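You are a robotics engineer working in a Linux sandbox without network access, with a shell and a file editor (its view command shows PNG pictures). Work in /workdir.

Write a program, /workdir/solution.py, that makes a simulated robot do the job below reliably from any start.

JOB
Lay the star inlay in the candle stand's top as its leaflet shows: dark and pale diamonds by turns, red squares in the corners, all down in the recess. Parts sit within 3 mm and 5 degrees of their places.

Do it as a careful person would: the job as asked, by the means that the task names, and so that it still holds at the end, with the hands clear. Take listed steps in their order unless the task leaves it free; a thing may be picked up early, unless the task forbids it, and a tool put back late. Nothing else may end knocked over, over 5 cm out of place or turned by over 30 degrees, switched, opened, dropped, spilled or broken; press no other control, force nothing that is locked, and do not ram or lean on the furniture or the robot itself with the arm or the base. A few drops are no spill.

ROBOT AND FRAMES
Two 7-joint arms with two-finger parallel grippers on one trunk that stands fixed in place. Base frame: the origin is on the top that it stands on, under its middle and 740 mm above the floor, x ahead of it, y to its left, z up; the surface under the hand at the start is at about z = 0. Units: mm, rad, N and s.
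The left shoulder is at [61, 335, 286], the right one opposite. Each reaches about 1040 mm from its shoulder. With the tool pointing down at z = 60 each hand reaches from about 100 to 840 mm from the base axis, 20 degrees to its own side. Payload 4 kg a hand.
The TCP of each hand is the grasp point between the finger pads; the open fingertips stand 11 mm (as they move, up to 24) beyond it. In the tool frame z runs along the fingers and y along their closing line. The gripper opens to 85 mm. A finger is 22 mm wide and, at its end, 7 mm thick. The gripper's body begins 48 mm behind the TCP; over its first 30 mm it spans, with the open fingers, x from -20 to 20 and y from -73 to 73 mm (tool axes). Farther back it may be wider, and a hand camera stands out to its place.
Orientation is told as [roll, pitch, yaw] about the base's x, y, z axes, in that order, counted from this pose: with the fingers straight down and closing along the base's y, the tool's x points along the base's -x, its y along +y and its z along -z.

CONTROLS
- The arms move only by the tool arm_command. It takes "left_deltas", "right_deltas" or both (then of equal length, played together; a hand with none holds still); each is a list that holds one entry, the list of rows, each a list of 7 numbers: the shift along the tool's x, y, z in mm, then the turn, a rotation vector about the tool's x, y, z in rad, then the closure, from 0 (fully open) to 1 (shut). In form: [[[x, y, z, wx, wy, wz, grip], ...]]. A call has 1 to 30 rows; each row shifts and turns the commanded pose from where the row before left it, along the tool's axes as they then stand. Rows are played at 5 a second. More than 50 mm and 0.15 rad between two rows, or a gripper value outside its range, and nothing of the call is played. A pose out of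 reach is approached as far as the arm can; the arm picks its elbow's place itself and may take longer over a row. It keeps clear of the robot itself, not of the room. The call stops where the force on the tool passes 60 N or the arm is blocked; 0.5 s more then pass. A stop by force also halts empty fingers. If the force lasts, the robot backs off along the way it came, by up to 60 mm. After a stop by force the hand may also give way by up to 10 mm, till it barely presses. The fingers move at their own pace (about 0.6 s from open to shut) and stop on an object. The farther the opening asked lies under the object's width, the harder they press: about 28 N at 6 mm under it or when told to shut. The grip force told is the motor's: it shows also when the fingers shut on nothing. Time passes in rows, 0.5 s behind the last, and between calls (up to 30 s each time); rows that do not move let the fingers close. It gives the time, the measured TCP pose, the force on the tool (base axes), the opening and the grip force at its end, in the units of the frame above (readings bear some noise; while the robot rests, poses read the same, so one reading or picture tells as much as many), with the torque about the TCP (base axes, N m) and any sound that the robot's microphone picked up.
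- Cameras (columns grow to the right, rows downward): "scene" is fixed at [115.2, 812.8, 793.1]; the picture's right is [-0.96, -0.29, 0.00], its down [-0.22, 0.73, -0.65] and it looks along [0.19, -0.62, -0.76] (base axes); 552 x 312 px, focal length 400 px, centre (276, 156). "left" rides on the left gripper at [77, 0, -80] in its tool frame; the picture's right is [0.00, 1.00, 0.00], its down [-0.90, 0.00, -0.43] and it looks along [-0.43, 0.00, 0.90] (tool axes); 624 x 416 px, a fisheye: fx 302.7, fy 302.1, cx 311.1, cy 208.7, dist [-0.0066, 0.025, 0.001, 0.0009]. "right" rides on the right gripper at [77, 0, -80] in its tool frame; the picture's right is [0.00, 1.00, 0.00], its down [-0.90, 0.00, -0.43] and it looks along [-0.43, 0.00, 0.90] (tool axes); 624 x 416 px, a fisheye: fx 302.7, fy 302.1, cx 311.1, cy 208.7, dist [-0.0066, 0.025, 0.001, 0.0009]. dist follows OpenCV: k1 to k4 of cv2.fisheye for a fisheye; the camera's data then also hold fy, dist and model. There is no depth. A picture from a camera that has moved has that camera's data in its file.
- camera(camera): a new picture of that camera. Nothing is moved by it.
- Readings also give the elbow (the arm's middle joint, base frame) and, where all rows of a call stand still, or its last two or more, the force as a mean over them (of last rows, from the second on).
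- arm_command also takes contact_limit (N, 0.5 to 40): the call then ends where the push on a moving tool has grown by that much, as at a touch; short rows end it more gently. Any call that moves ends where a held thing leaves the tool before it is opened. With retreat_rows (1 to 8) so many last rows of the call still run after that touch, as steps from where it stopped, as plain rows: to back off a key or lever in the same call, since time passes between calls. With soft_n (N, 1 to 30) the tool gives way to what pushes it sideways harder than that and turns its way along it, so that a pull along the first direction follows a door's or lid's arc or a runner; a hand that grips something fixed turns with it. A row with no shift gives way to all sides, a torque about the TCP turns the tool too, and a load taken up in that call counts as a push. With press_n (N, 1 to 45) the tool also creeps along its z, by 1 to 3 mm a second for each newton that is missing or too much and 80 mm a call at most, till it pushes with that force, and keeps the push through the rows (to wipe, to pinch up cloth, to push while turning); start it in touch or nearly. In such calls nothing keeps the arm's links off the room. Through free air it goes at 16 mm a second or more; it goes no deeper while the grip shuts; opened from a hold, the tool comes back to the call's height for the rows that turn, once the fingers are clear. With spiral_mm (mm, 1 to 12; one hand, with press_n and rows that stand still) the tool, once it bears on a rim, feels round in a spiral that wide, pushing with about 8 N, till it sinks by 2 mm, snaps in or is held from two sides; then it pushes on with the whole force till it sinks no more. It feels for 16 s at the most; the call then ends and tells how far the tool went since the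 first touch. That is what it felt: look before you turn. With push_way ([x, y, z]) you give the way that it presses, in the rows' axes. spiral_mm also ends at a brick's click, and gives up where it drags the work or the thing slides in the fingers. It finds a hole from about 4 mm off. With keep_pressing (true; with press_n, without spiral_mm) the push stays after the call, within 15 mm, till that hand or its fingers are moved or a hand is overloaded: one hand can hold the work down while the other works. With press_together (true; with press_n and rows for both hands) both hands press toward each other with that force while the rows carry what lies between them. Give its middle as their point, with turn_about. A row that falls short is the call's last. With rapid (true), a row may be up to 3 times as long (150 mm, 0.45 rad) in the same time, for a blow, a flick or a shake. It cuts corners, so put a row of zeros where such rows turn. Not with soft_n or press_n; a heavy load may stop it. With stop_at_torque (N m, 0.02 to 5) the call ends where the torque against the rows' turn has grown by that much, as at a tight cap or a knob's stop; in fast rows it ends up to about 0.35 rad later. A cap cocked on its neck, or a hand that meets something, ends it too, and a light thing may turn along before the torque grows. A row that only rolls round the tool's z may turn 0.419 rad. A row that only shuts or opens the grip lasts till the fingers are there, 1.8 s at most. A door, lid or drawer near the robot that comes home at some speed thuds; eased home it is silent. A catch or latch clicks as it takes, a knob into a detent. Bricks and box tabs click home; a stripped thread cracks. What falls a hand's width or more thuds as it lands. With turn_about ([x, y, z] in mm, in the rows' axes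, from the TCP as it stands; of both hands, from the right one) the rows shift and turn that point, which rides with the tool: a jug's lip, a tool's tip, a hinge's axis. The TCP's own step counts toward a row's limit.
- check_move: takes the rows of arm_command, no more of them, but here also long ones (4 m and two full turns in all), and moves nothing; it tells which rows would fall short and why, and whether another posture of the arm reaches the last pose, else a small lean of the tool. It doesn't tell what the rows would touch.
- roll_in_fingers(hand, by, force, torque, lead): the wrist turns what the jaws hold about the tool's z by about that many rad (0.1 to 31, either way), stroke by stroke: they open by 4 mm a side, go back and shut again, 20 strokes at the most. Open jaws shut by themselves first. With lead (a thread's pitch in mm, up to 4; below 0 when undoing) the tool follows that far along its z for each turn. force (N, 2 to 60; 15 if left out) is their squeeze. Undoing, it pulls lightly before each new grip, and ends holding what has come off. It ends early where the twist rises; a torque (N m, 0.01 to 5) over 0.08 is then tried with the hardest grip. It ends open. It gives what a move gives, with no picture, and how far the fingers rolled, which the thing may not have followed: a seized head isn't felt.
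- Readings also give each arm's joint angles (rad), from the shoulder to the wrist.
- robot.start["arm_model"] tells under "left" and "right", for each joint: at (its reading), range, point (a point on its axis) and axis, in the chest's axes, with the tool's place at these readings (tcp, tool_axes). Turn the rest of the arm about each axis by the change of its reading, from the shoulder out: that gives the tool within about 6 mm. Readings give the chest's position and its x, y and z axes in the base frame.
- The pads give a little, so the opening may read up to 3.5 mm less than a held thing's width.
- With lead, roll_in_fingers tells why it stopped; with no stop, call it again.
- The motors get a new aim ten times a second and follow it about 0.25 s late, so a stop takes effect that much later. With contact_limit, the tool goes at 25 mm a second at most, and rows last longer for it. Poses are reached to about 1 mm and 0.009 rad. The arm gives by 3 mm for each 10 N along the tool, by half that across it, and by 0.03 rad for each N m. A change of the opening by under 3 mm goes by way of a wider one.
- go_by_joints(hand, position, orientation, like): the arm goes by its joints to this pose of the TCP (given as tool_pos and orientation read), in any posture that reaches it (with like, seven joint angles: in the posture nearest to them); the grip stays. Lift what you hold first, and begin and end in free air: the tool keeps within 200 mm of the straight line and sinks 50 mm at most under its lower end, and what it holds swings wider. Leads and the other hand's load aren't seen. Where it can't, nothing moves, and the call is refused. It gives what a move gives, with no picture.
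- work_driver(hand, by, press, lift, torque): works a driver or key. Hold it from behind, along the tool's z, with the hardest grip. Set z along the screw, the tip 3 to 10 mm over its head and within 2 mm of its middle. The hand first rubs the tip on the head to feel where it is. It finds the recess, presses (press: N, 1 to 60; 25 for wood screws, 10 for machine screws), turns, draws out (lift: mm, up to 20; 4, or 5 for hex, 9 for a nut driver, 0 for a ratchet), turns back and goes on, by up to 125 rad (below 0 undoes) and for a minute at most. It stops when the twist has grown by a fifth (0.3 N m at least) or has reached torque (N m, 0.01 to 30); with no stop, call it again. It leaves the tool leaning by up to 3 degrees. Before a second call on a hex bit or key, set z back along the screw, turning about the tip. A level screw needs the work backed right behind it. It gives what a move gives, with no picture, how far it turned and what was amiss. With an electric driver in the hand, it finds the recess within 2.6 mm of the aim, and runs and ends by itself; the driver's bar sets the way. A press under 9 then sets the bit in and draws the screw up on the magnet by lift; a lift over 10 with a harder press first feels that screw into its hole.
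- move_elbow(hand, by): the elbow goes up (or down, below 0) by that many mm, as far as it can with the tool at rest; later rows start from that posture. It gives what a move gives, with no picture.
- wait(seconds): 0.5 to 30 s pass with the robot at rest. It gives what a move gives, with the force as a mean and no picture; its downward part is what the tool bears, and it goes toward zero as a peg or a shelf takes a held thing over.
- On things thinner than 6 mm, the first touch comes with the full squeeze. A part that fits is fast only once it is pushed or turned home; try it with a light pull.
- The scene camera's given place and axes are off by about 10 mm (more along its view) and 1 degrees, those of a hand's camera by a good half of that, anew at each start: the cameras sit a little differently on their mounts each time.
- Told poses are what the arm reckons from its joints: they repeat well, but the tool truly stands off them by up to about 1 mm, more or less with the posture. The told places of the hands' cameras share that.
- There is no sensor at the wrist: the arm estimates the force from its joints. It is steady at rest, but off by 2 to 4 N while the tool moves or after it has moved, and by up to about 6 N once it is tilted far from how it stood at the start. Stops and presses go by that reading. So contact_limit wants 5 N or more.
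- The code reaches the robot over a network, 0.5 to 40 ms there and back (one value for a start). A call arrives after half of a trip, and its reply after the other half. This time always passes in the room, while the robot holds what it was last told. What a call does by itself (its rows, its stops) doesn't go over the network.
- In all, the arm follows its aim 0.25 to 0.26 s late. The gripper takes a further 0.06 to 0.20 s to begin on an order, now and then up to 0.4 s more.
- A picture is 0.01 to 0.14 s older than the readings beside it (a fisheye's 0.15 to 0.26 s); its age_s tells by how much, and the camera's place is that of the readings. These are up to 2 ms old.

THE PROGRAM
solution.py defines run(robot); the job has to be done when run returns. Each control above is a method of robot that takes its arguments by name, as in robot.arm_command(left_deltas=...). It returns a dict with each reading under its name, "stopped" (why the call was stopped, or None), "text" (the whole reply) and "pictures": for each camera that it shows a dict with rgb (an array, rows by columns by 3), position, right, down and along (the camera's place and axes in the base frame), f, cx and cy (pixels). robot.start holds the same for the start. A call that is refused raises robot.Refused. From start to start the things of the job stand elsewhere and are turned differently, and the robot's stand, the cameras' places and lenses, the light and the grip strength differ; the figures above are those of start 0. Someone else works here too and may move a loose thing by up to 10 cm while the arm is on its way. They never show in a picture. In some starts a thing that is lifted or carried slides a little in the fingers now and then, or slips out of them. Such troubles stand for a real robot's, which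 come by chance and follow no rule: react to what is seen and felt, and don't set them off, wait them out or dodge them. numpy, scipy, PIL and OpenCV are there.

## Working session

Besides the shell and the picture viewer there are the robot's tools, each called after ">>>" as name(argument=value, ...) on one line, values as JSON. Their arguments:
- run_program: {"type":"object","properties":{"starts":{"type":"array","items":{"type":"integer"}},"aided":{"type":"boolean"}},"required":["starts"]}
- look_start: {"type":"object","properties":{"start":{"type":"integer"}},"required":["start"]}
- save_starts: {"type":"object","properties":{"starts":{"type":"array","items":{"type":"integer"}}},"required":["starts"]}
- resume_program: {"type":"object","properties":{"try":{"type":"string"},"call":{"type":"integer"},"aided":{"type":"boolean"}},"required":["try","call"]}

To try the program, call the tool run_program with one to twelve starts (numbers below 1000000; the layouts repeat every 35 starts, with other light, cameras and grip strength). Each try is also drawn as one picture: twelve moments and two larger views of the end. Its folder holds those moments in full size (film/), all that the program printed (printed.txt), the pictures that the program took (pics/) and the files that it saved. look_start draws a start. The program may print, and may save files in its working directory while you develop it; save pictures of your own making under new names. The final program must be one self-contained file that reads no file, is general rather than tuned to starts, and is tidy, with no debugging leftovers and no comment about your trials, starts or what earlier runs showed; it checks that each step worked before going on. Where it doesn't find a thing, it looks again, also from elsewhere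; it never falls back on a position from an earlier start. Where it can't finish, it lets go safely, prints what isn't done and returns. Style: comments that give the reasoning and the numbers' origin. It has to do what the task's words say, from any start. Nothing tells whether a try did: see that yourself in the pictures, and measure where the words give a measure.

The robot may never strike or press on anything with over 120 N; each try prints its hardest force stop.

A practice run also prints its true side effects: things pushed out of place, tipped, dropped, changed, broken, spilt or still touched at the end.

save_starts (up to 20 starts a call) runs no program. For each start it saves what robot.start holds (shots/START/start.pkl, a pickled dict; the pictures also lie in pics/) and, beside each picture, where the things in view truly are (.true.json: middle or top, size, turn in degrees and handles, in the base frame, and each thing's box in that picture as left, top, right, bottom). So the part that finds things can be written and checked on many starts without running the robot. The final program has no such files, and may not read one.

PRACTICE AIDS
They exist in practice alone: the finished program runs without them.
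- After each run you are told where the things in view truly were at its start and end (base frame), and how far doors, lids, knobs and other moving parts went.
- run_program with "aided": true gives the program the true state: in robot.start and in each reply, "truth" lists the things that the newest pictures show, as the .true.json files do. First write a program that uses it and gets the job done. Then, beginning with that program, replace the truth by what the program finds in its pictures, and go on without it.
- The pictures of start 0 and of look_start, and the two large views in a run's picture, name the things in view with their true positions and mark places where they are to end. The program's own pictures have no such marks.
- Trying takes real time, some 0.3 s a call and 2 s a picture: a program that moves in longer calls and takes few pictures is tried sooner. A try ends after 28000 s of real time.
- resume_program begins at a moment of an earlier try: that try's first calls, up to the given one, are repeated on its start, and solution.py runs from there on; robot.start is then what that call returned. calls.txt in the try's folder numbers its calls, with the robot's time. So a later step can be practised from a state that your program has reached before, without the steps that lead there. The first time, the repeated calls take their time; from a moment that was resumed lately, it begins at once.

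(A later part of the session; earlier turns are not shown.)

```bash
cd /workdir; cat dev/src/b_vision.py
```

```text
# --------------------------------------------------------------------------------------
# Seeing
# --------------------------------------------------------------------------------------

# A tone is (log green, log red/green, log blue/green) less the same of the bench's green
# top, which takes out each camera's brightness and colour cast. Each surface's tones lie
# along a line, from how it looks in shade to how it looks with a lamp's sheen on it. The
# third entry is the spread round that line, which covers the grain and the arms' shadows.
TONES = {"bench": ((-0.45, 0.02, 0.0), (0.1, 0.0, 0.0), (0.38, 0.07, 0.085)),
         "pad": ((-0.95, 0.11, 0.15), (-0.55, 0.11, 0.15), (0.3, 0.13, 0.12)),
         "rim": ((-0.15, 0.47, -0.63), (0.35, 0.37, -0.38), (0.65, 0.11, 0.14)),
         "red": ((-0.95, 1.08, -0.32), (-0.3, 0.64, 0.04), (0.8, 0.16, 0.16)),
         "dark": ((-0.9, 0.46, -0.23), (-0.5, 0.29, 0.01), (0.55, 0.1, 0.11)),
         "pale": ((0.1, 0.19, -0.06), (0.8, 0.09, 0.01), (0.4, 0.09, 0.1))}
# The parts' sides lie in shade and take on the colour of what they stand on.
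SIDE_TONES = {"red": ((-1.7, 0.9, -0.35), (-0.6, 0.95, -0.2), (0.7, 0.45, 0.35)),
              "dark": ((-1.7, 0.4, -0.3), (-0.7, 0.36, -0.2), (0.6, 0.22, 0.28)),
              "pale": ((-0.8, 0.22, -0.2), (0.3, 0.16, -0.08), (0.5, 0.11, 0.16))}


def tone_of(rgb):
    logs = np.log(np.maximum(rgb, 0) + 4)
    return np.stack([logs[..., 1], logs[..., 0] - logs[..., 1], logs[..., 2] - logs[..., 1]], -1)


def likeness(tone, surface, tones=TONES):
    """Near 1 within the surface's spread, falling to 0 soon beyond it."""
    shade, sheen, spread = np.float32(tones[surface])
    off, line = (tone - shade) / spread, (sheen - shade) / spread
    along = off @ line
    share = np.clip(along / (line @ line), 0, 1)
    distance = np.einsum("...k,...k", off, off) - share * (2 * along - share * (line @ line))
    return 1 / (1 + distance * distance * distance)


def bench_tone_in(tone, before):
    """The bench is the least red of all large surfaces, under any colour cast. Where a picture
    shows too little of it, the tone from before stays."""
    tones = tone[::3, ::3].reshape(-1, 3)
    large = 0.04 * len(tones)
    tones = tones[(tones[:, 0] > 3.7) & (tones[:, 1] + tones[:, 2] < -0.05) & (tones[:, 2] < 0.15)]
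    for red in np.arange(-0.45, before[1] + 0.03, 0.02):
        near = tones[np.abs(tones[:, 1] - red) < 0.035]
        if len(near) > large:
            for _ in range(3):
                near = tones[np.abs(tones - np.median(near, 0))[:, 1:].max(1) < 0.06]
            if len(near) > large:
                return np.median(near, 0)
    return before


def fingertip(opening):
    """How far the fingertips stand beyond the TCP. They swing on 57 mm links, and that
    arc joins the told 24 mm (shut) and 11 mm (open)."""
    return -32.85 + np.sqrt(57.15 ** 2 - (opening / 2 - 5.87) ** 2)


def hand_blocks(opening):
    """The hand as its own camera sees it: pads, their holders, links and body."""
    tip = fingertip(opening)
    blocks = [(block(20, 75, 40), pose((0, 0, -62)))]
    for side in (-1, 1):
        for half_x, inner, outer, behind in ((11, 0, 7, 0), (7, 6, 15, 9), (13, 2, 22, 34),
                                             (20, 2, 34, 43), (20, 2, 48, 55)):
            blocks.append((block(half_x, (outer - inner) / 2, 38),
                           pose((0, side * (opening + inner + outer) / 2, tip - behind))))
    return blocks


class Lens:
    """A camera's optics and its place on its mount; calibration corrects both."""

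    def __init__(self, picture, mount):
        self.told = np.array([picture["f"], picture.get("fy", picture["f"]),
                              picture["cx"], picture["cy"]])
        self.dist = picture.get("dist")
        self.told_mount = mount
        self.bench_tone = np.float32([4.7, 0.25, -0.1])     # redder than any, till it is seen
        self.correct(np.zeros(10))

    def correct(self, change):
        """change: the mount's step, then focal scale, centre shift and extra distortion."""
        self.change = np.array(change)
        self.mount = nudged(self.told_mount, self.change[:6])
        self.focal = self.told[:2] * (1 + self.change[6])
        self.centre = self.told[2:] + self.change[7:9]

    def pixels(self, points):
        """Where points, given in the camera's axes, fall in the picture."""
        if self.dist is None:
            scale = 1 / np.maximum(points[..., 2], 1e-3)
        else:
            radius = np.hypot(points[..., 0], points[..., 1]) + 1e-9
            angle = np.arctan2(radius, points[..., 2])
            k, a = self.dist, angle * angle
            bend = k[0] + self.change[9] + a * (k[1] + a * (k[2] + a * k[3]))
            scale = angle * (1 + a * bend) / radius
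        return points[..., :2] * scale[..., None] * self.focal + self.centre


def told_camera_pose(picture):
    axes = np.array([picture["right"], picture["down"], picture["along"]], float).T
    return pose(picture["position"], Rotation.from_matrix(axes).as_matrix())


class View:
    """One picture, with the pose of the tool that carried the camera."""

    def __init__(self, picture, lens, opening=None):
        self.lens = lens
        self.tool = told_camera_pose(picture) @ inverse(lens.told_mount)
        self.rgb = np.asarray(picture["rgb"], np.float32)
        self.size = np.array(self.rgb.shape[1::-1])
        self.hand = [] if opening is None else [(shape, self.tool @ T)
                                                for shape, T in hand_blocks(opening)]
        tone = tone_of(cv2.GaussianBlur(self.rgb, (0, 0), 1.0))
        self.bench_tone = lens.bench_tone = bench_tone_in(tone, lens.bench_tone)
        self.tone = tone - self.bench_tone
        self.hand_mask = None

    @property
    def camera(self):
        return self.tool @ self.lens.mount

    def shift(self, by):
        """Corrects the pose that the picture was taken from."""
        self.tool = by @ self.tool
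        self.hand = [(shape, by @ T) for shape, T in self.hand]

    def project(self, points):
        return self.lens.pixels(carry(inverse(self.camera), points))

    def in_frame(self, pixels, border=4):
        # The fisheye's image circle ends about 335 px from the centre.
        return (((pixels >= border) & (pixels <= self.size - 1 - border)).all(-1)
                & (length(pixels - self.size / 2) < 325))

    def sees(self, points, others=()):
        """Which points are in sight. The hand counts as a bit larger than it is, as its model is
        rough, and other bodies as smaller by their bevels."""
        seen = self.in_frame(self.project(points))
        for bodies, grow in ((self.hand, 1.0), (others, -BEVEL)):
            for shape, T in bodies:
                seen &= ~shape.hides(T, self.camera[:3, 3], points, grow)
        return seen

    def unhidden(self, bodies=()):
        """A map of the pixels that neither the hand nor these bodies cover."""
        if self.hand_mask is None:
            self.hand_mask = self.covered(self.hand)
        return np.float32(~(self.hand_mask | self.covered(bodies)))

    def covered(self, bodies):
        """The mask of the pixels that these prisms cover."""
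        mask = np.zeros(self.rgb.shape[:2], np.uint8)
        for shape, T in bodies:
            lower, upper = (carry(T, shape.outline(8, z=z)[0]) for z in (-shape.height, 0))
            local = carry(inverse(self.camera), np.vstack([lower, (lower + upper) / 2, upper]))
            local = local[local[:, 2] > 0.25 * length(local)]
            if len(local) > 2:
                hull = cv2.convexHull(np.int32(np.round(self.lens.pixels(local))))
                cv2.fillConvexPoly(mask, hull, 1)
        return mask > 0

    def sample(self, image, pixels):
        grid = np.float32(pixels).reshape(len(pixels), -1, 2)
        values = cv2.remap(image, grid[..., 0], grid[..., 1], cv2.INTER_LINEAR)
        return values.reshape(pixels.shape[:-1] + image.shape[2:])


class Edges:
    """Points on a body's edges (own frame), with the direction in which its colour ends."""

    def __init__(self, surface, points, normals):
        self.surface, self.points, self.normals = surface, points, normals

    def where(self, keep):
        return Edges(self.surface, self.points[keep], self.normals[keep])

    def moved(self, T):
        return Edges(self.surface, carry(T, self.points), self.normals @ T[:3, :3].T)


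def part_edges(view, kind, T, others, sunk=False, count=6):
    """A part's visible edges: those of its top, and the lower ones of the sides in view,
    unless it is sunk in the recess, whose wall may hide them."""
    upper, normals = SHAPE[kind].outline(count, 0.85 / count, z=-BEVEL)
    lower = upper - (THICKNESS - 2 * BEVEL) * UP
    facing = ((carry(inverse(T), view.camera[:3, 3]) - upper) * normals).sum(1) > 0
    # A side that shows as a sliver blurs its two edges into one; neither is used then.
    _, across = edge_pixels(view, Edges(kind, upper, normals), T)
    depth = ((view.project(carry(T, lower)) - view.project(carry(T, upper))) * across).sum(1)
    wide = np.abs(depth) > 3
    edges = Edges(kind, np.vstack([upper, lower]), np.vstack([normals, normals]))
    edges = edges.where(np.r_[~facing | wide, facing & wide & (not sunk)])
    return edges.where(view.sees(carry(T, edges.points), others))


def top_edges(view, T, others):
    """The visible edges of the top's face: the recess's rim and the outer outline."""
    inner, outer = outline_points(RECESS, 5, 0.14), TOP.outline(9, 0.08)
    # Where an outer side is in view, it is the same wood and shows no clear edge.
    away = ((carry(inverse(T), view.camera[:3, 3]) - outer[0]) * outer[1]).sum(1) < 0
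    edges = Edges("rim", np.vstack([inner[0], outer[0][away]]),
                  np.vstack([-inner[1], outer[1][away]]))
    return edges.where(view.sees(carry(T, edges.points), others))


def edge_pixels(view, edges, T):
    """The edge points in the picture, and the unit normals of their edges there."""
    at = view.project(carry(T, edges.points))
    along = unit(view.project(carry(T, edges.points + np.cross(UP, edges.normals))) - at)
    across = np.c_[along[:, 1], -along[:, 0]]
    outward = view.project(carry(T, edges.points + edges.normals)) - at
    return at, across * np.sign((across * outward).sum(1))[:, None]


PROFILE_STEP = 0.5                          # px between the samples across an edge


def edge_strengths(view, edges, at, across, reach):
    """For offsets across each edge: the colour gradient, where the body's colour lies
    just inside it. Seven samples along the edge average the grain away."""
    pad = 8
    count = int(reach / PROFILE_STEP) + pad
    offsets = PROFILE_STEP * np.arange(-count, count + 1)
    along = np.c_[-across[:, 1], across[:, 0]]
    pixels = (at[:, None, None] + across[:, None, None] * offsets[:, None, None]
              + along[:, None, None] * np.linspace(-3, 3, 7)[:, None])
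    profile = view.sample(view.rgb, pixels).mean(2)
    slope = length(ndimage.gaussian_filter1d(profile, 1.5, axis=1, order=1)) / PROFILE_STEP
    tone = tone_of(profile) - view.bench_tone
    inside = likeness(tone, edges.surface)
    lower = edges.points[:, 2] < -THICKNESS / 2
    if lower.any():
        inside[lower] = likeness(tone[lower], edges.surface, SIDE_TONES)
    inside = np.maximum(np.roll(inside, 3, 1), np.roll(inside, 5, 1))
    return offsets[pad:-pad], slope[:, pad:-pad], inside[:, pad:-pad]


def find_edges(view, edges, T, reach):
    """The nearest clear edge to each predicted one, to a fraction of a pixel, and its weight."""
    at, across = edge_pixels(view, edges, T)
    offsets, slope, inside = edge_strengths(view, edges, at, across, reach + PROFILE_STEP)
    left, middle, right = slope[:, :-2], slope[:, 1:-1], slope[:, 2:]
    clear = inside[:, 1:-1] * middle / (middle + 8) * ((middle >= left) & (middle > right))
    best = (clear * np.exp(-(offsets[1:-1] / reach) ** 2)).argmax(1)
    pick = np.arange(len(at)), best
    bend = np.minimum(left[pick] - 2 * middle[pick] + right[pick], -1e-6)
    offset = offsets[best + 1] + PROFILE_STEP * np.clip((left[pick] - right[pick]) / (2 * bend), -1, 1)
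    return at + across * offset[:, None], across, np.where(clear[pick] > 0.15, clear[pick], 0)


def edge_jacobian(view, edges, T):
    """How far each edge moves across itself (px) for a unit nudge of the body."""
    at, across = edge_pixels(view, edges, T)
    sizes = np.array([0.1, 0.1, 0.1, 1e-3, 1e-3, 1e-3])
    moved = [view.project(carry(nudged(T, step), edges.points)) for step in np.diag(sizes)]
    return ((np.array(moved) - at) * across).sum(-1).T / sizes


def search_pose(sights, T, spans):
    """The best of a grid of nudges within the spans, so that the fit starts on the right edges.
    Sights are pairs of a picture and the body's edges in it."""
    jacobians = [edge_jacobian(*sight, T) for sight in sights]
    spans = np.array(spans, float)
    counts = np.minimum(np.ceil(np.abs(np.vstack(jacobians)).max(0) * spans / 1.2), 12).astype(int)
    steps = np.stack(np.meshgrid(*[np.linspace(-s, s, 2 * n + 1) for s, n in zip(spans, counts)]),
                     -1).reshape(-1, 6)
    scores = []
    for sight, J in zip(sights, jacobians):
        moves = J @ steps.T
        offsets, slope, inside = edge_strengths(*sight, *edge_pixels(*sight, T), np.abs(moves).max() + 1)
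        strength = ndimage.gaussian_filter1d(inside * slope ** 2 / (slope ** 2 + 15 ** 2), 1.5, axis=1)
        scores.append(np.take_along_axis(strength, np.int32(np.round((moves - offsets[0]) / PROFILE_STEP)), 1))
    score = np.vstack(scores).mean(0) - 0.01 * ((steps / np.maximum(spans, 1e-9)) ** 2).sum(1)
    return nudged(T, steps[score.argmax()])


def flat_spans(shift, swing):
    return shift, shift, 0, 0, 0, swing


EDGE_NOISE = 0.8            # px; generous, as the errors along one edge are not independent


class Fit:
    """A fitted pose, its standard deviations and the share of its edges that agree."""

    def __init__(self, T, spread=np.full(6, np.inf), support=0.0, count=0):
        self.T, self.spread, self.support, self.count = T, spread, support, count

    def good(self, support=0.6, within=1.0):
        return self.support >= support and self.count >= 8 and self.spread[:2].max() < within


def fit_pose(views, edges_at, guess, doubt, searches=()):
    """Fits a body to its edges in the pictures. doubt holds the guess's six standard
    deviations; searches holds the six spans of each coarse search that comes first."""
    def sights_at(T):
        sights = [(view, edges_at(view, T)) for view in views]
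        return [(view, edges) for view, edges in sights if len(edges.points) >= 4]

    T, prior = guess, np.diag(1 / np.array(doubt) ** 2)
    for spans in searches:
        sights = sights_at(T)
        if sights:
            T = search_pose(sights, T, spans)
    for reach in (4.0, 3.0, 2.0, 1.5):
        sights = sights_at(T)
        if not sights:
            return Fit(guess)
        found, across, clear = map(np.concatenate, zip(*[find_edges(*sight, T, reach) for sight in sights]))
        J = np.vstack([edge_jacobian(*sight, T) for sight in sights])
        for _ in range(4):
            at = np.vstack([view.project(carry(T, edges.points)) for view, edges in sights])
            miss = ((found - at) * across).sum(1)
            weight = clear / (1 + (miss / (0.4 * reach)) ** 2) / EDGE_NOISE ** 2
            normal = J.T @ (J * weight[:, None]) + prior
            T = nudged(T, np.linalg.solve(
                normal, J.T @ (weight * miss) - prior @ step_between(guess, T)))
    agree = (clear > 0) & (np.abs(miss) < 1.0)
    return Fit(T, np.sqrt(np.diag(np.linalg.inv(normal))), agree.mean(), agree.sum())


def fit_part(views, kind, guess, doubt, others=(), searches=(), sunk=False):
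    return fit_pose(views, lambda view, T: part_edges(view, kind, T, others, sunk), guess, doubt, searches)


def fit_top(view, guess, doubt, others=(), searches=()):
    return fit_pose([view], lambda view, T: top_edges(view, T, others), guess, doubt, searches)


def face_likeness(views, kind, T, others=()):
    """The share of a part's face that shows its colour; None if the face is hidden."""
    points = carry(T, np.vstack([share * SHAPE[kind].outline(3, 0.17)[0] for share in (0.3, 0.65)]))
    likes = np.concatenate([likeness(view.sample(view.tone, view.project(points)), kind)[view.sees(points, others)]
                            for view in views])
    return (likes > 0.3).mean() if len(likes) >= 8 else None


def colour_of(tone, kind):
    return np.maximum(likeness(tone, kind), likeness(tone, kind, SIDE_TONES))


def patch_match(view, unhidden, kind, T):
    """How well a part at T accounts for a patch of its colour: the share of that colour within
    its silhouette, less twice the share in a band round it. None if too little of it shows."""
    hull = cv2.convexHull(np.float32(view.project(carry(T, SHAPE[kind].vertices()))))[:, 0]
    sides = np.roll(hull, -1, 0) - hull
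    ends = np.r_[0, np.cumsum(length(sides))]
    run = np.linspace(0, ends[-1], 48, endpoint=False)
    side = np.searchsorted(ends, run, "right") - 1
    border = hull[side] + unit(sides[side]) * (run - ends[side])[:, None]
    outward = unit(sides[side]) @ [[0, -1], [1, 0]]
    middle, per_mm = border.mean(0), view.lens.focal[0] / length((T - view.camera)[:3, 3])
    shares = []
    for pixels, colour in ((middle + np.multiply.outer((0.3, 0.55, 0.8), border - middle), colour_of),
                           (border + np.multiply.outer(2 + per_mm * np.array([1.5, 3, 5]), outward), likeness)):
        seen = view.in_frame(pixels, 1) & (view.sample(unhidden, pixels) > 0.9)
        if seen.mean() < 0.35:
            return None
        shares.append(np.minimum(1, colour(view.sample(view.tone, pixels)[seen], kind) / 0.5).mean())
    return shares[0] - 2 * shares[1]


class Hold:
    """How a part sits in the fingers: T, in the tool's frame. It is measured while the part still
    lies where it was gripped, since one picture can't tell height from distance. The pads square
    it up and centre it; across is where they hold the parts' middles, if that is known yet."""

    def __init__(self, view, kind, lying, across):
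        # The fit's frame is level and in the part's middle, with its y along the closing line.
        closing = unit(view.tool[:3, 1] * (1, 1, 0))
        frame = pose(lying[:3, 3], np.c_[np.cross(closing, UP), closing, UP])
        frame[:3, 3] += closing * ((across or 0) - carry(inverse(view.tool), lying[:3, 3])[1])
        side = max(SHAPE[kind].normals, key=lambda normal: lying[:3, :2] @ normal @ closing)
        self.kind, self.part = kind, flat_pose(0, 0, 0, np.pi / 2 - np.arctan2(side[1], side[0]))
        play = 1.0 if across is None else 0.2
        fit = fit_pose([view], self.edges, frame, (1.5, play, 0.1, 0.002, 0.002, 0.005),
                       [(2.5, play, 0, 0, 0, 0)])
        self.frame, self.measured = inverse(view.tool) @ fit.T, fit.good(0.5, 1.0)
        self.T = self.frame @ self.part

    def edges(self, view, frame):
        return part_edges(view, self.kind, frame @ self.part, (), count=12).moved(self.part)

    def slid(self, view):
        """By how much either end of the part seems to have sunk or risen since. A slide along
        the pads looks much the same."""
        def crosswise(view, frame):
            edges = self.edges(view, frame)
            return edges.where(np.abs(edges.normals[:, 0]) > 0.4)

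        before = view.tool @ self.frame
        fit = fit_pose([view], crosswise, before, (0.05, 0.05, 3, 0.001, 0.05, 0.001), [(0, 0, 6, 0, 0.2, 0)])
        step = step_between(before, fit.T)
        return abs(step[2]) + 15 * abs(step[4]) if fit.good(0.35) else np.inf


def calibrate(lens, views, tops):
    """Finds the camera's true place on the hand and its optics from pictures of the top, taken
    with the hand turned differently; tops holds its fit in each. Gives the top's one true
    pose, and by how many mm the pictures still disagree at worst."""
    # The spreads: the mount and the arm's poses as the robot's data sheet has them, the
    # optics within 2 %, and the top level on its pad.
    spread = np.r_[6, 6, 6, 0.012, 0.012, 0.012, 0.02, 5, 5, 0.02, 20, 20, 0.3, 0.002, 0.002, 0.05,
                   np.tile([0.3, 0.3, 0.3, 0.001, 0.001, 0.001], len(views))]
    level = flat_pose(*tops[0][:2, 3], RIM_HEIGHT, yaw_of(tops[0]))
    values = np.r_[lens.change, np.zeros(len(spread) - 10)]

    def misses(values):
        lens.correct(values[:10])
        top, out = nudged(level, values[10:16]), [values / spread]
        for view, slip, (points, found, across, weight) in zip(views, values[16:].reshape(-1, 6), matches):
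            camera = nudged(view.tool, slip) @ lens.mount
            miss = ((found - lens.pixels(carry(inverse(camera) @ top, points))) * across).sum(1)
            out.append(miss * weight)
        return np.concatenate(out)

    for _ in range(2):
        matches = []
        for view, T in zip(views, tops):
            edges = top_edges(view, T, ())
            found, across, clear = find_edges(view, edges, T, 2.0)
            miss = ((found - view.project(carry(T, edges.points))) * across).sum(1)
            weight = np.sqrt(clear / (1 + (miss / 0.6) ** 2)) / EDGE_NOISE
            matches.append((edges.points, found, across, weight))
        values = optimize.least_squares(misses, values, x_scale=spread).x
        lens.correct(values[:10])
        top = nudged(level, values[10:16])
        tops = [fit_top(view, top, (2, 2, 2, 0.01, 0.01, 0.01)).T for view in views]
    return top, length(values[16:].reshape(-1, 6)[:, :3]).max()


class Overhead:
    """A picture redrawn as seen from straight above, for a given height of each place."""

    def __init__(self, view, middle, half, cell, height, known=()):
        steps = cell * np.arange(-int(half / cell), int(half / cell) + 1)
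        xy = np.stack(np.meshgrid(middle[0] + steps, middle[1] + steps, indexing="ij"), -1)
        self.cell = cell
        self.points = np.dstack([xy, np.broadcast_to(height(xy), xy.shape[:2])])
        pixels = view.project(self.points)
        self.seen = np.float32(view.in_frame(pixels, 1) & (view.sample(view.unhidden(known), pixels) == 1))
        self.tone = view.sample(view.tone, pixels)

    def map_of(self, surface):
        return likeness(self.tone, surface) * self.seen

    def stencil(self, radius, yaw):
        """The cells within a radius, in the frame of a body that is turned by yaw."""
        steps = self.cell * np.arange(-int(radius / self.cell), int(radius / self.cell) + 1)
        return np.stack(np.meshgrid(steps, steps, indexing="ij"), -1) @ turn(yaw * UP)[:2, :2]

    @staticmethod
    def mean(values, stencil):
        return cv2.filter2D(values, -1, np.float32(stencil / stencil.sum()),
                            borderType=cv2.BORDER_CONSTANT)


def spot_top(view):
    """A score and a rough pose for the top: its ring of yellow wood, with bench or pad
    round it (the leaflet's drawings of it have paper round them)."""
    plan = Overhead(view, (300, 200), 700, 5.0, lambda xy: RIM_HEIGHT)
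    rim, ground = plan.map_of("rim"), plan.map_of("bench") + plan.map_of("pad")
    best = 0.0, None
    for yaw in np.radians(np.arange(-45, 45, 3.0)):
        cells = plan.stencil(175, yaw)
        out, sunk = TOP.outside(cells), inside_recess(cells)
        score = ((plan.mean(rim, (out < 0) & (sunk < 0)) - 0.6 * plan.mean(rim, sunk > 0)
                  - plan.mean(rim, (out > 0) & (out < 25)))
                 * np.minimum(1, 2.5 * plan.mean(ground, (out > 10) & (out < 30))))
        at = np.unravel_index(score.argmax(), score.shape)
        if score[at] > best[0]:
            best = score[at], flat_pose(*plan.points[at], yaw)
    return best


def spot_parts(view, top, least=0.55):
    """Rough poses of parts: patches of a part's colour and outline, on the top or with
    bench round them. The plan is drawn at half a part's height over whatever it lies on."""
    def on_top(xy):
        return TOP.outside((xy - top[:2, 3]) @ top[:2, :2]) < 0

    eye = view.camera[:3, 3]
    # Beyond 55 degrees from straight down the sides blur the outline too much.
    plan = Overhead(view, eye, min(1.45 * eye[2], 520), 2.0,
                    lambda xy: THICKNESS / 2 + RIM_HEIGHT * on_top(xy))
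    ground = np.minimum(1, plan.map_of("bench") + plan.map_of("pad") + on_top(plan.points[..., :2]))
    radius = length(plan.stencil(52, 0))
    grounded = plan.mean(ground, (radius > 36) & (radius < 50)) > 0.45
    spots = []
    for kind, shape in SHAPE.items():
        colour, yaws, scores = plan.map_of(kind), np.arange(0, shape.period, np.pi / 24), []
        for yaw in yaws:
            out = shape.outside(plan.stencil(52, yaw))
            scores.append(plan.mean(colour, out < -1) - plan.mean(colour, (out > 3) & (out < 9)))
        score = np.max(scores, 0) * grounded
        peaks = (score > least) & (score == ndimage.maximum_filter(score, 13))
        for i, j in zip(*np.nonzero(peaks)):
            yaw = yaws[np.argmax([s[i, j] for s in scores])]
            spots.append((kind, flat_pose(*(plan.points[i, j] + THICKNESS / 2 * UP), yaw)))
    return spots


def standing_pose(kind, x, y, z, yaw, lean):
    """The pose of a part that stands on one of its sides, by the place of its centre."""
    side = np.r_[SHAPE[kind].normals[0], 0]
    on_edge = np.array([np.cross(side, UP), UP, -side])
    return flat_pose(x, y, z, yaw) @ pose(axes=turn((lean, 0, 0)) @ on_edge) @ pose(THICKNESS / 2 * UP)


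def fit_standing(views, kind, place, radius, ground, known):
    """The best match and pose for a part that stands on edge near a place, among the patches of its
    colour that known bodies don't account for. ground gives the height that it may stand on."""
    sights = [(view, view.unhidden(known)) for view in views]

    def match(values):
        T = standing_pose(kind, *values)
        matches = [each for each in (patch_match(*sight, kind, T) for sight in sights) if each is not None]
        return np.mean(matches) if len(matches) > 1 else -1.0

    # At the height of the part's centre, the patches of all pictures overlap.
    plans = [Overhead(view, place, radius, 2.0, lambda xy: ground(xy) + WIDTH[kind] / 2, known) for view in views]
    colour = (sum(colour_of(plan.tone, kind) * plan.seen for plan in plans)
              / np.maximum(sum(plan.seen for plan in plans), 2))
    colour = cv2.GaussianBlur(np.float32(colour), (0, 0), 2.5)
    peaks = (colour > 0.4) & (colour == ndimage.maximum_filter(colour, 11))
    guesses = [max((np.r_[centre, yaw, 0] for yaw in np.arange(0, 6.2, np.pi / 12)), key=match)
               for centre in plans[0].points[peaks][np.argsort(-colour[peaks])[:8]]]
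    best = -1.0, None
    for guess in sorted(guesses, key=match)[-3:]:
        for turned in (guess, guess + (0, 0, 0, np.pi, 0)):
            simplex = turned + np.vstack([np.zeros(5), np.diag((5, 5, 4, 0.2, 0.2))])
            result = optimize.minimize(lambda values: 0.05 * values[4] ** 2 - match(values), turned, method="Nelder-Mead",
                                       options={"initial_simplex": simplex, "maxfev": 120})
            if -result.fun > best[0]:
                best = -result.fun, standing_pose(kind, *result.x)
    return best
```

```bash
cd /workdir; cat dev/src/c_arm.py dev/src/d_hand.py dev/src/e_room.py dev/src/f_grips.py
```

```text
# --------------------------------------------------------------------------------------
# The arms' shape. The robot keeps clear of itself but not of the room, and parts lie close
# to its feet, so postures and ways are chosen here. All of it works on stacks of postures.
# --------------------------------------------------------------------------------------

def about(axis, angles):
    """The rotations by these angles about one unit axis."""
    K = np.cross(np.eye(3), axis)
    angles = np.asarray(angles, float)[..., None, None]
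    return np.eye(3) + np.sin(angles) * K + (1 - np.cos(angles)) * (K @ K)


def about_z_y(first, second):
    return about(UP, first) @ about((0, 1, 0), second)


def z_y_z_angles(R, small):
    """R as turns about z, y and z; of the two answers, the one whose angle number `small`
    stays within a quarter turn."""
    angles = np.stack([np.arctan2(R[:, 1, 2], R[:, 0, 2]), np.arccos(np.clip(R[:, 2, 2], -1, 1)),
                       np.arctan2(R[:, 2, 1], -R[:, 2, 0])], 1)
    other = wrap(angles * (1, -1, 1) + (np.pi, 0, np.pi))
    return np.where(np.abs(angles[:, [small]]) > np.pi / 2, other, angles)


def hand_balls(opening):
    """Balls (x, y, z, radius; tool frame) round the fingers, knuckles, body and cameras."""
    balls = [(0, 0, -70, 36), (0, 0, -118, 41), (-34, 0, -95, 25), (48, 0, -92, 26),
             (78, 0, -92, 26), (0, 0, -165, 42), (0, 0, -210, 42), (0, 0, -255, 46)]
    for side in (-1, 1):
        balls += [(0, side * (opening / 2 + 5), fingertip(opening) - 13, 13),
                  (0, side * (opening / 2 + 10), -14, 17), (0, side * (opening / 5 + 36), -34, 18),
                  (0, side * 48, -62, 23), (50, side * 26, -147, 27)]
    return np.array(balls, float)


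class Chain:
    """One arm's joints, from the robot's own model of it."""

    def __init__(self, model, chest):
        self.low, self.high = np.array(model["range"]).T
        self.points = carry(chest, model["point"])
        self.axes = unit(np.array(model["axis"]) @ chest[:3, :3].T)
        # The model is told in the start posture. Turned back to all joints at zero, the arm
        # stands straight up, and its axes lie along z and y by turns.
        back = self.frames(-np.array([model["at"]]))[0]
        self.points = np.array([carry(T, p) for T, p in zip(back, self.points)])
        self.axes = np.array([T[:3, :3] @ a for T, a in zip(back, self.axes)])
        tool_axes = Rotation.from_matrix(np.array(model["tool_axes"]).T).as_matrix()
        self.tool = back[6] @ chest @ pose(model["tcp"], tool_axes)
        self.signs = np.sign(self.axes[:, 1] + self.axes[:, 2])
        self.shoulder = np.r_[self.points[0, :2], self.points[1, 2]]
        self.upper, self.fore, self.hand = np.diff(np.r_[self.points[[1, 3, 5], 2], self.tool[2, 3]])

    def frames(self, q):
        """For each posture and joint, how the link behind that joint has moved."""
        T, frames = np.eye(4), []
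        for axis, point, angles in zip(self.axes, self.points, q.T):
            motion = np.tile(np.eye(4), (len(q), 1, 1))
            motion[:, :3, :3] = about(axis, angles)
            motion[:, :3, 3] = point - motion[:, :3, :3] @ point
            T = T @ motion
            frames.append(T)
        return np.stack(frames, 1)

    def tool_pose(self, q):
        return self.frames(np.atleast_2d(q))[:, 6] @ self.tool

    def layout(self, q):
        """The tool poses, the joints' points, and the Jacobians (turns count 300 mm a rad)."""
        frames = self.frames(q)
        tool = frames[:, 6] @ self.tool
        axes = np.einsum("njab,jb->nja", frames[..., :3, :3], self.axes)
        points = np.einsum("njab,jb->nja", frames[..., :3, :3], self.points) + frames[..., :3, 3]
        J = np.concatenate([np.cross(axes, tool[:, None, :3, 3] - points), 300 * axes], 2)
        return tool, points, J.transpose(0, 2, 1)

    def solve(self, targets, swivels):
        """Postures for tool poses, with the elbow swivelled out of its highest place by these
        angles, and what each costs: infinite out of reach, high near stops and singularities."""
        reach = targets[:, :3, 3] - self.hand * targets[:, :3, 2] - self.shoulder
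        span = length(reach)
        bend = np.arccos(np.clip((span ** 2 - self.upper ** 2 - self.fore ** 2)
                                 / (2 * self.upper * self.fore), -1, 0.99))
        lean = np.arctan2(self.fore * np.sin(bend), self.upper + self.fore * np.cos(bend))
        upper = (about_z_y(np.arctan2(reach[:, 1], reach[:, 0]), np.arccos(reach[:, 2] / span))
                 @ about_z_y(swivels, -lean))
        fore = upper @ about((0, 1, 0), bend)
        wrist = fore.transpose(0, 2, 1) @ targets[:, :3, :3] @ self.tool[:3, :3].T
        q = np.c_[z_y_z_angles(upper, 2), bend, z_y_z_angles(wrist, 0)] * self.signs
        # That ideal arm lacks the links' few mm of offset; Newton steps take them up.
        for _ in range(4):
            tool, _, J = self.layout(q)
            twist = np.cross(tool[:, :3, :3], targets[:, :3, :3], axis=1).sum(2) / 2
            miss = np.c_[targets[:, :3, 3] - tool[:, :3, 3], 300 * twist]
            stiffness = J @ J.transpose(0, 2, 1)
            q += (J.transpose(0, 2, 1)
                  @ np.linalg.solve(stiffness + 50 * np.eye(6), miss[..., None]))[..., 0]
        q = wrap(q)
        spare = np.minimum(q - self.low, self.high - q)
        weakest = np.sqrt(np.abs(np.linalg.eigvalsh(stiffness)[:, 0]))      # mm a rad
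        cost = (swivels ** 2 + 0.2 * q[:, 4] ** 2 + (np.maximum(0, 1 - weakest / 110) * 2.5) ** 2
                + ((np.maximum(0, 1 - spare / (0.3, 0.3, 0.3, 0.15, 0.3, 0.3, 0.45)) * 2) ** 2).sum(1))
        return q, np.where((length(miss) < 1.5) & (spare.min(1) > 0.03), cost, np.inf)

    def balls(self, q, opening):
        """The middles and radii of balls round the hand and, after them, the links."""
        tool, points, _ = self.layout(q)
        hand = hand_balls(opening)
        middles = [np.einsum("nab,kb->nka", tool[:, :3, :3], hand[:, :3]) + tool[:, None, :3, 3]]
        for near, far, shares in ((5, 3, np.linspace(0, 1, 6)), (3, 1, np.linspace(0.15, 0.6, 4))):
            middles.append(points[:, [near]] + shares[:, None] * (points[:, [far]] - points[:, [near]]))
        return np.concatenate(middles, 1), np.r_[hand[:, 3], np.full(10, 54.0)]


# --------------------------------------------------------------------------------------
# Moving one hand
# --------------------------------------------------------------------------------------

class Trouble(Exception):
    """A step did not work out; the job looks again and goes on from what it then sees."""


FULL_OPENING = 85.0
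TOUCH = 6.0                 # N; the force reading wanders by up to 4 N while the tool moves
HOP = np.array([0.5, 0.4, 0.5, 0.5, 0.9, 0.6, 1.7])     # rad; go_by_joints takes these straight


class Hand:
    """One arm with its gripper and camera. Rows count from the commanded pose, the aim."""

    def __init__(self, robot, side):
        self.robot, self.side, self.reading = robot, side, robot.start
        chest = pose(robot.start["chest position"], np.array(robot.start["chest axes"]).T)
        self.chain = Chain(robot.start["arm_model"][side], chest)
        picture = robot.start["pictures"][side]
        self.lens = Lens(picture, inverse(self.pose) @ told_camera_pose(picture))
        self.aim, self.closure = self.pose, 1 - min(self.opening / FULL_OPENING, 1)
        self.calibrated = self.settled = False

    @property
    def pose(self):
        axes = Rotation.from_euler("xyz", self.reading[self.side + "_orientation"]).as_matrix()
        return pose(self.reading[self.side + "_tool_pos"], axes @ TOOL_DOWN)

    @property
    def joints(self):
        return np.array(self.reading[self.side + "_joint angles"])

    @property
    def opening(self):
        return self.reading[self.side + "_width"]

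    def play(self, steps, **options):
        """Plays rows; True if they all ran. After a stop the aim is where the tool stands."""
        rows = [[*map(float, step), float(self.closure)] for step in steps]
        for first in range(0, len(rows), 30):
            self.reading = self.robot.arm_command(
                **{self.side + "_deltas": [rows[first:first + 30]]}, **options)
            self.settled = not np.any(steps[-2:])
            if self.reading["stopped"]:
                self.aim, self.settled = self.pose, False
                return False
        return True

    def glide(self, *targets, pace=20.0, feel=False, rest=False):
        """Goes in straight lines through the targets, pace mm a row; with feel, only till
        it touches something. With rest it then stands still long enough for a picture."""
        steps = []
        for target in targets:
            whole = step_between(self.aim, target)
            count = int(np.ceil(max(length(whole[:3]) / pace, length(whole[3:]) / 0.1, 0.5)))
            for row in range(count):
                steps.append(np.r_[turn(-whole[3:] * row / count) @ whole[:3], whole[3:]] / count)
            self.aim = target
        steps += [np.zeros(6)] * (3 * rest)
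        return self.play(steps, **({"contact_limit": TOUCH} if feel else {}))

    def open_to(self, opening):
        self.closure = np.clip(1 - opening / FULL_OPENING, 0, 1)
        self.play([np.zeros(6)])
        # Now and then the gripper begins late, so the fingers get time till they stand still.
        for _ in range(4):
            before = self.opening
            if abs(before - opening) < 1.5:
                break
            self.play([np.zeros(6)] * 2)
            if abs(self.opening - before) < 0.5:
                break

    def follow(self, postures):
        """Goes by the joints through these postures, in hops short enough to be straight."""
        start = self.joints
        for goal in postures:
            count = int(np.ceil(max((np.abs(goal - start) / HOP).max(), 0.5)))
            for q in np.linspace(start, goal, count + 1)[1:]:
                self.hop(q)
            start = goal

    def hop(self, q):
        target = self.chain.tool_pose(q)[0]
        angles = Rotation.from_matrix(target[:3, :3] @ TOOL_DOWN).as_euler("xyz")
        try:
            self.reading = self.robot.go_by_joints(hand=self.side, position=target[:3, 3].tolist(),
                                                   orientation=angles.tolist(), like=q.tolist())
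        except self.robot.Refused as refusal:
            raise Trouble(f"the {self.side} arm refused a move: {refusal}")
        self.aim, self.settled = target, False
        if self.reading["stopped"]:
            self.aim = self.pose
            raise Trouble(f"the {self.side} arm was stopped: {self.reading['stopped']}")

    def look(self):
        """A picture from this hand. It lags the readings, so the hand has to be at rest."""
        if not self.settled:
            self.play([np.zeros(6)] * 2)
        picture = self.robot.camera(camera=self.side)["pictures"][self.side]
        return View(picture, self.lens, self.opening)


# --------------------------------------------------------------------------------------
# Keeping clear of the room
# --------------------------------------------------------------------------------------

TALLEST = 330.0             # the leaflets stand 265 high, the furniture beside the bench 320
FARTHEST = 740.0            # the bench ends 680 to 730 ahead, and a wall stands behind it
OVER_WORK = 50.0            # clears a part that lies on laid ones (45), yet a fall is short


def rod(start, end, radius):
    """Balls that fill a rod."""
    middles = np.linspace(start, end, int(length(np.subtract(end, start)) / (0.6 * radius)) + 2)
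    return np.c_[middles, np.full(len(middles), radius)]


def gaps(middles, radii, balls):
    """The least gap between each stack of balls and a set of standing ones."""
    squares = ((middles ** 2).sum(-1)[..., None] - 2 * middles @ balls[:, :3].T
               + (balls[:, :3] ** 2).sum(1))
    return ((np.sqrt(np.abs(squares)) - balls[:, 3]).min(-1) - radii).min(-1)


class Room:
    """A floor plan with the height up to which something may stand in each cell. A line of
    sight that ends on the bare bench or on the work passes through free air, and all the
    rest counts as taken; so the leaflet and the furniture need not be recognised."""

    CELL = 5.0
    CORNER = np.array([-300.0, -1100.0])
    LEVELS = (0.0, 20.0, 45.0, 80.0, 130.0, 200.0)

    def __init__(self, hands):
        self.hands = hands
        self.xy = self.CORNER + self.CELL * np.moveaxis(np.mgrid[:250, :450], 0, -1)
        # The robot's middle post, with its foot and its plate.
        self.post = np.vstack([rod((0, 0, 0), (0, 0, 70), 57), rod((-85, 0, 92), (62, 0, 92), 42),
                               rod((0, 0, 110), (-90, 0, 400), 28)])
        self.forget()

    def forget(self):
        self.height = np.full(self.xy.shape[:2], TALLEST)
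        self.layers = None

    def at_level(self, z):
        return np.dstack([self.xy, np.full(self.xy.shape[:2], z)])

    def carve(self, view, top, parts):
        """Takes in a picture. Gives the cells that lie in its frame, seen steeply enough to
        tell a part, and those that it shows to be bare or work."""
        bare = likeness(view.tone, "bench") > 0.5
        if top is not None:
            round_top = view.covered([(block(260, 260, 1), raised(top, -RIM_HEIGHT))])
            bare |= (likeness(view.tone, "pad") > 0.5) & round_top
            bare |= view.covered([(TOP, top)] + parts)
        hand = view.covered(view.hand)
        # Closing bridges the blurred rims of parts and the bench's scratches; opening then
        # drops chance specks of the bench's colour on other things.
        bare = cv2.morphologyEx(np.uint8(bare & ~hand), cv2.MORPH_CLOSE, np.ones((7, 7)))
        bare = np.float32(cv2.morphologyEx(bare, cv2.MORPH_OPEN, np.ones((7, 7))))
        eye = view.camera[:3, 3]
        away = length(self.xy - eye[:2])
        for level in self.LEVELS[::-1]:
            pixels = view.project(self.at_level(level))
            framed = view.in_frame(pixels) & (away < 1.8 * (eye[2] - level))
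            free = framed & (view.sample(bare, pixels) > 0.9)
            self.height[free & (self.height > level)] = level
        self.layers = None
        return framed & (view.sample(np.float32(hand), pixels) == 0) & (away < 0.9 * eye[2]), free

    def clearance(self, points):
        """How far points lie from all that may stand on the bench; below zero inside it."""
        if self.layers is None:
            self.layers = []
            for level, upto in zip(self.LEVELS, self.LEVELS[1:] + (TALLEST,)):
                taken = cv2.morphologyEx(np.uint8(self.height > level), cv2.MORPH_OPEN, np.ones((3, 3)))
                outside, inside = (cv2.distanceTransform(m, cv2.DIST_L2, 5) for m in (1 - taken, taken))
                self.layers.append((upto, self.CELL * np.clip(outside - inside, -100, 100)))
        cells = np.round((points[..., :2] - self.CORNER) / self.CELL).astype(int)
        i, j = np.moveaxis(np.clip(cells, 0, np.array(self.height.shape) - 1), -1, 0)
        least = np.inf
        for upto, distances in self.layers:
            beside, above = distances[i, j], points[..., 2] - upto
            least = np.minimum(least, np.hypot(np.maximum(beside, 0), np.maximum(above, 0))
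                               + np.minimum(np.maximum(beside, above), 0))
        return least

    def risk(self, hand, q, opening):
        """What postures cost for their nearness to things. The wall and the robot's own parts
        are known, so touching them is ruled out. Unseen room may well be empty; it is only dear."""
        middles, radii = hand.chain.balls(q, opening)
        own = len(hand_balls(opening))
        standing = [self.post]
        for each in self.hands:
            shoulder = each.chain.shoulder
            column = np.vstack([rod(shoulder * (1, 1, 0), shoulder, 47), np.r_[shoulder, 62]])
            if each is hand:
                gap = gaps(middles[:, :own], radii[:own], column)
                continue
            theirs, their_radii = each.chain.balls(each.joints[None], FULL_OPENING)
            standing += [column, np.c_[theirs[0], their_radii]]
        gap = np.minimum(gap, gaps(middles, radii, np.vstack(standing)))
        upper_arm = length(middles[:, :own, None] - middles[:, None, -3:]) - radii[-1]
        gap = np.minimum(gap, (upper_arm.min(2) - radii[:own]).min(1))
        gap = np.minimum(gap, FARTHEST + 20 - (middles[..., 0] + radii).max(1))
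        # The robot's columns and post are in the plan too, but less exactly.
        free = self.clearance(middles) - radii
        for foot in [np.zeros(2)] + [each.chain.shoulder[:2] for each in self.hands]:
            free[length(middles[..., :2] - foot) < 85 + radii] = np.inf
        return (np.where(gap < 4, np.inf, (np.maximum(0, 30 - gap) / 18) ** 2)
                + (np.maximum(0, 12 - free.min(1)) / 14) ** 2)

    def postures(self, hand, targets, opening):
        """For each tool pose its best posture, with that one's cost and swivel."""
        swivels = np.radians([0, 12, -12, 25, -25, 40, -40, 60, -60])
        q, cost = hand.chain.solve(np.repeat(targets, len(swivels), 0), np.tile(swivels, len(targets)))
        fine = np.isfinite(cost)
        if fine.any():
            cost[fine] += self.risk(hand, q[fine], opening)
        choice = cost.reshape(len(targets), -1).argmin(1)
        best = choice + len(swivels) * np.arange(len(targets))
        return q[best], cost[best], swivels[choice]

    def legs(self, hand, starts, goals, opening, lowest):
        """The worst risk on each straight joint move, and its cost all told."""
        shares = np.linspace(0, 1, 20)[:, None]
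        q = (starts[:, None] + shares * (goals - starts)[:, None]).reshape(-1, 7)
        tool = hand.chain.tool_pose(q)
        tips = (tool[:, :3, 3] + 24 * tool[:, :3, 2]).reshape(-1, len(shares), 3)
        risk = np.minimum(self.risk(hand, q, opening), 1000).reshape(-1, len(shares))
        risk += (np.maximum(0, lowest - tips[..., 2]) / 3) ** 2
        travel = length(np.diff(tips, axis=1)).sum(1)
        return risk.max(1), (risk.max(1) + risk.mean(1) * travel / 150 + travel / 300
                             + np.abs(goals - starts).max(1) / 3)

    def way(self, hand, start, goal, opening, lowest, depth=2):
        """The postures to go through to the goal, with the fingertips above lowest: straight,
        or by the cheapest of a grid of detours."""
        ends = np.array([start, goal])
        worst, cost = self.legs(hand, ends[:1], ends[1:], opening, lowest)
        unavoidable = self.legs(hand, ends, ends, opening, lowest)[0].max()
        if worst[0] < unavoidable + 0.5:
            return [goal]
        if depth:
            along = hand.chain.tool_pose(start + np.array([[0.05], [0.5], [0.95]]) * (goal - start))
            offsets = itertools.product((0, -100, 100), (0, -100, 100), (0, 25, 110, 300))
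            vias = np.concatenate([pose(offset) @ along for offset in offsets])
            q, own, _ = self.postures(hand, vias, opening)
            q, own = q[np.isfinite(own)], own[np.isfinite(own)]
            if len(q):
                total = 0.2 * own + sum(self.legs(hand, *np.broadcast_arrays(*pair), opening, lowest)[1]
                                        for pair in ((start, q), (q, goal)))
                if total.min() < cost[0]:
                    via = q[total.argmin()]
                    return (self.way(hand, start, via, opening, lowest, depth - 1)
                            + self.way(hand, via, goal, opening, lowest, depth - 1))
        if worst[0] > unavoidable + 12:
            raise Trouble(f"the {hand.side} arm has no free way")
        return [goal]

    def travel(self, hand, goal, hanging=0.0):
        """Takes the hand to a posture, with a load that hangs so far beyond its fingertips."""
        hand.follow(self.way(hand, hand.joints, goal, hand.opening, OVER_WORK + hanging))


# --------------------------------------------------------------------------------------
# Gripping a part by two opposite sides
# --------------------------------------------------------------------------------------

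APPROACH_PLAY = 11.0        # the fingers come down this much wider than the part
RELEASE_PLAY = 6.0          # and let go by this much; a change under 3 would swing wider
# A laid part stands 8 over the rim, which the fingertips must clear. A pale diamond has
# neighbours on both pairs of sides, so it falls the last bit: as far as it is gripped deep.
LAYING_DEPTH = {"red": 7.0, "dark": 7.0, "pale": 5.5}
MOVING_DEPTH = 9.5
SHALLOW_DEPTH = 5.0


def finger_points(opening):
    """Points (tool frame) on the ends of both fingers: 22 x 7 pads, then their holders."""
    tip, half = fingertip(opening), opening / 2
    points = [(x, half + y, tip - z) for x in np.linspace(-11, 11, 9) for y in (0, 7) for z in (0, 5)]
    points += [(x, half + y, tip - z) for x in (-11, 11) for y in (0, 3.5, 7) for z in (0, 10, 15, 21)]
    points += [(x, half + 15, tip - z) for x in (-12, 0, 12) for z in (12, 22)]
    return np.vstack([points, np.array(points) * (1, -1, 1)])


def in_poses(poses, points):
    """The points as carried by each of a stack of poses."""
    return np.einsum("nab,kb->nka", poses[:, :3, :3], points) + poses[:, None, :3, 3]


def gap_to_work(points, top, bodies):
    """How far points are from the bench, the top and these parts, at the least."""
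    local = carry(inverse(top), points)
    rim = np.maximum(np.maximum(TOP.outside(local), inside_recess(local)), local[..., 2])
    floor = np.maximum(TOP.outside(local), local[..., 2] + RECESS_DEPTH)
    gap = np.minimum(np.minimum(rim, floor), points[..., 2])
    middle = points.reshape(-1, 3).mean(0)
    reach = length(points - middle).max() + 60
    for shape, T in bodies:
        if length(T[:3, 3] - middle) < reach:
            local = carry(inverse(T), points)
            gap = np.minimum(gap, np.maximum(shape.outside(local), local[..., 2]))
    return gap


def pad_area(kind, grips):
    """How many square mm of the pads face each other across the part, for tool poses in its frame."""
    x, z = np.mgrid[-10.5:11, 0.5:20].reshape(2, -1)
    held = True
    for side in (-1, 1):
        pad = np.c_[x, np.full(len(x), side * (WIDTH[kind] / 2 - 0.5)), fingertip(WIDTH[kind]) - z]
        points = in_poses(grips, pad)
        held &= (SHAPE[kind].outside(points) < 0) & (np.abs(points[..., 2] + THICKNESS / 2) < THICKNESS / 2)
    return held.sum(1)


def hand_gap(tools, openings, top, bodies):
    """The hand's least gap to the work at these tool poses, over these openings."""
    fingers = np.vstack([finger_points(opening) for opening in openings])
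    balls = hand_balls(max(openings))
    balls = balls[balls[:, 2] < -50]
    return np.minimum(gap_to_work(in_poses(tools, fingers), top, bodies).min(1),
                      (gap_to_work(in_poses(tools, balls[:, :3]), top, bodies) - balls[:, 3]).min(1) - 4)


def leaning_grip(closing, width, depth, tilt, shift):
    """The tool's pose in a part's frame. The tool may lean about its closing line, which
    keeps the pads flat on the sides and brings places near the arm's foot into reach, and
    it may sit off the middle. depth is that of the fingertips' lower corners."""
    y = np.r_[closing, 0]
    upright = np.c_[np.cross(y, -UP), y, -UP]
    axes = upright @ turn((0, tilt, 0))
    tip = shift * upright[:, 0] - (depth - 11 * abs(np.sin(tilt))) * UP
    return pose(tip - fingertip(width) * axes[:, 2], axes)


def lean_cost(tilt):
    """A lean that lowers the camera gives it a flatter view, so it costs more."""
    return (5 if tilt < 0 else 2.5) * abs(tilt)


class Grips:
    """Ways to grip one kind of part: tool poses in its frame, and their costs."""

    def __init__(self, poses, costs, width, opening):
        self.poses, self.costs = np.array(poses), np.array(costs)
        self.width, self.opening = width, opening


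def side_grips(kind, depth, tilts, shifts):
    ways = list(itertools.product(SHAPE[kind].normals, np.radians(tilts), shifts))
    poses = np.array([leaning_grip(n, WIDTH[kind], depth, tilt, shift) for n, tilt, shift in ways])
    area = pad_area(kind, poses)
    costs = [lean_cost(tilt) + (shift / 14) ** 2 for _, tilt, shift in ways] + 3 * np.maximum(0, 1 - area / 70)
    return Grips(poses[area >= 25], costs[area >= 25], WIDTH[kind], WIDTH[kind] + APPROACH_PLAY)


def laying_grips(kind):
    """Grips to lay a part with. The shifts keep a dark diamond's inner finger off the square."""
    return side_grips(kind, LAYING_DEPTH[kind], (0, -10, 10, -18, 18, -26, 26, 34),
                      (0, 4, -4, 7.5, -7.5, 11, -11))


def moving_grips(kind):
    """Grips that only have to move a part out of an awkward place: deeper and leaning more,
    askew (the part turns as the fingers shut), shallow and narrow for one that lies among
    others in the recess and, for a diamond, from tip to tip."""
    tilts = (0, -15, 15, -28, 28, -38, 40, 52)
    straight = side_grips(kind, MOVING_DEPTH, tilts, (0, 6, -6))
    skews = (-0.2, 0.2, -0.39, 0.39)
    askew = Grips(np.concatenate([flat_pose(0, 0, 0, skew) @ straight.poses for skew in skews]),
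                  np.concatenate([straight.costs + 1 + 3 * abs(skew) for skew in skews]),
                  straight.width, straight.opening + 12)
    shallow = side_grips(kind, SHALLOW_DEPTH, (0, -10, 10, -20, 20, 30), (0, 4, -4, 8, -8, 12, -12, 17, -17))
    kinds = [straight, askew, Grips(shallow.poses, shallow.costs + 1, shallow.width, shallow.width + RELEASE_PLAY)]
    if SHAPE[kind] is DIAMOND:
        ways = list(itertools.product(((1, 0), (-1, 0)), np.radians(tilts)))
        kinds.append(Grips([leaning_grip(n, 2 * TIP, MOVING_DEPTH, tilt, 7 * np.sin(tilt)) for n, tilt in ways],
                           [3 + lean_cost(tilt) for _, tilt in ways], 2 * TIP, FULL_OPENING))
    return kinds


def backed_off(tools, by):
    """Tool poses raised by so much, along the tool's own line."""
    tools = np.array(tools)
    tools[..., :3, 3] += by * tools[..., :3, 2] / tools[..., 2:3, 2]
    return tools
```

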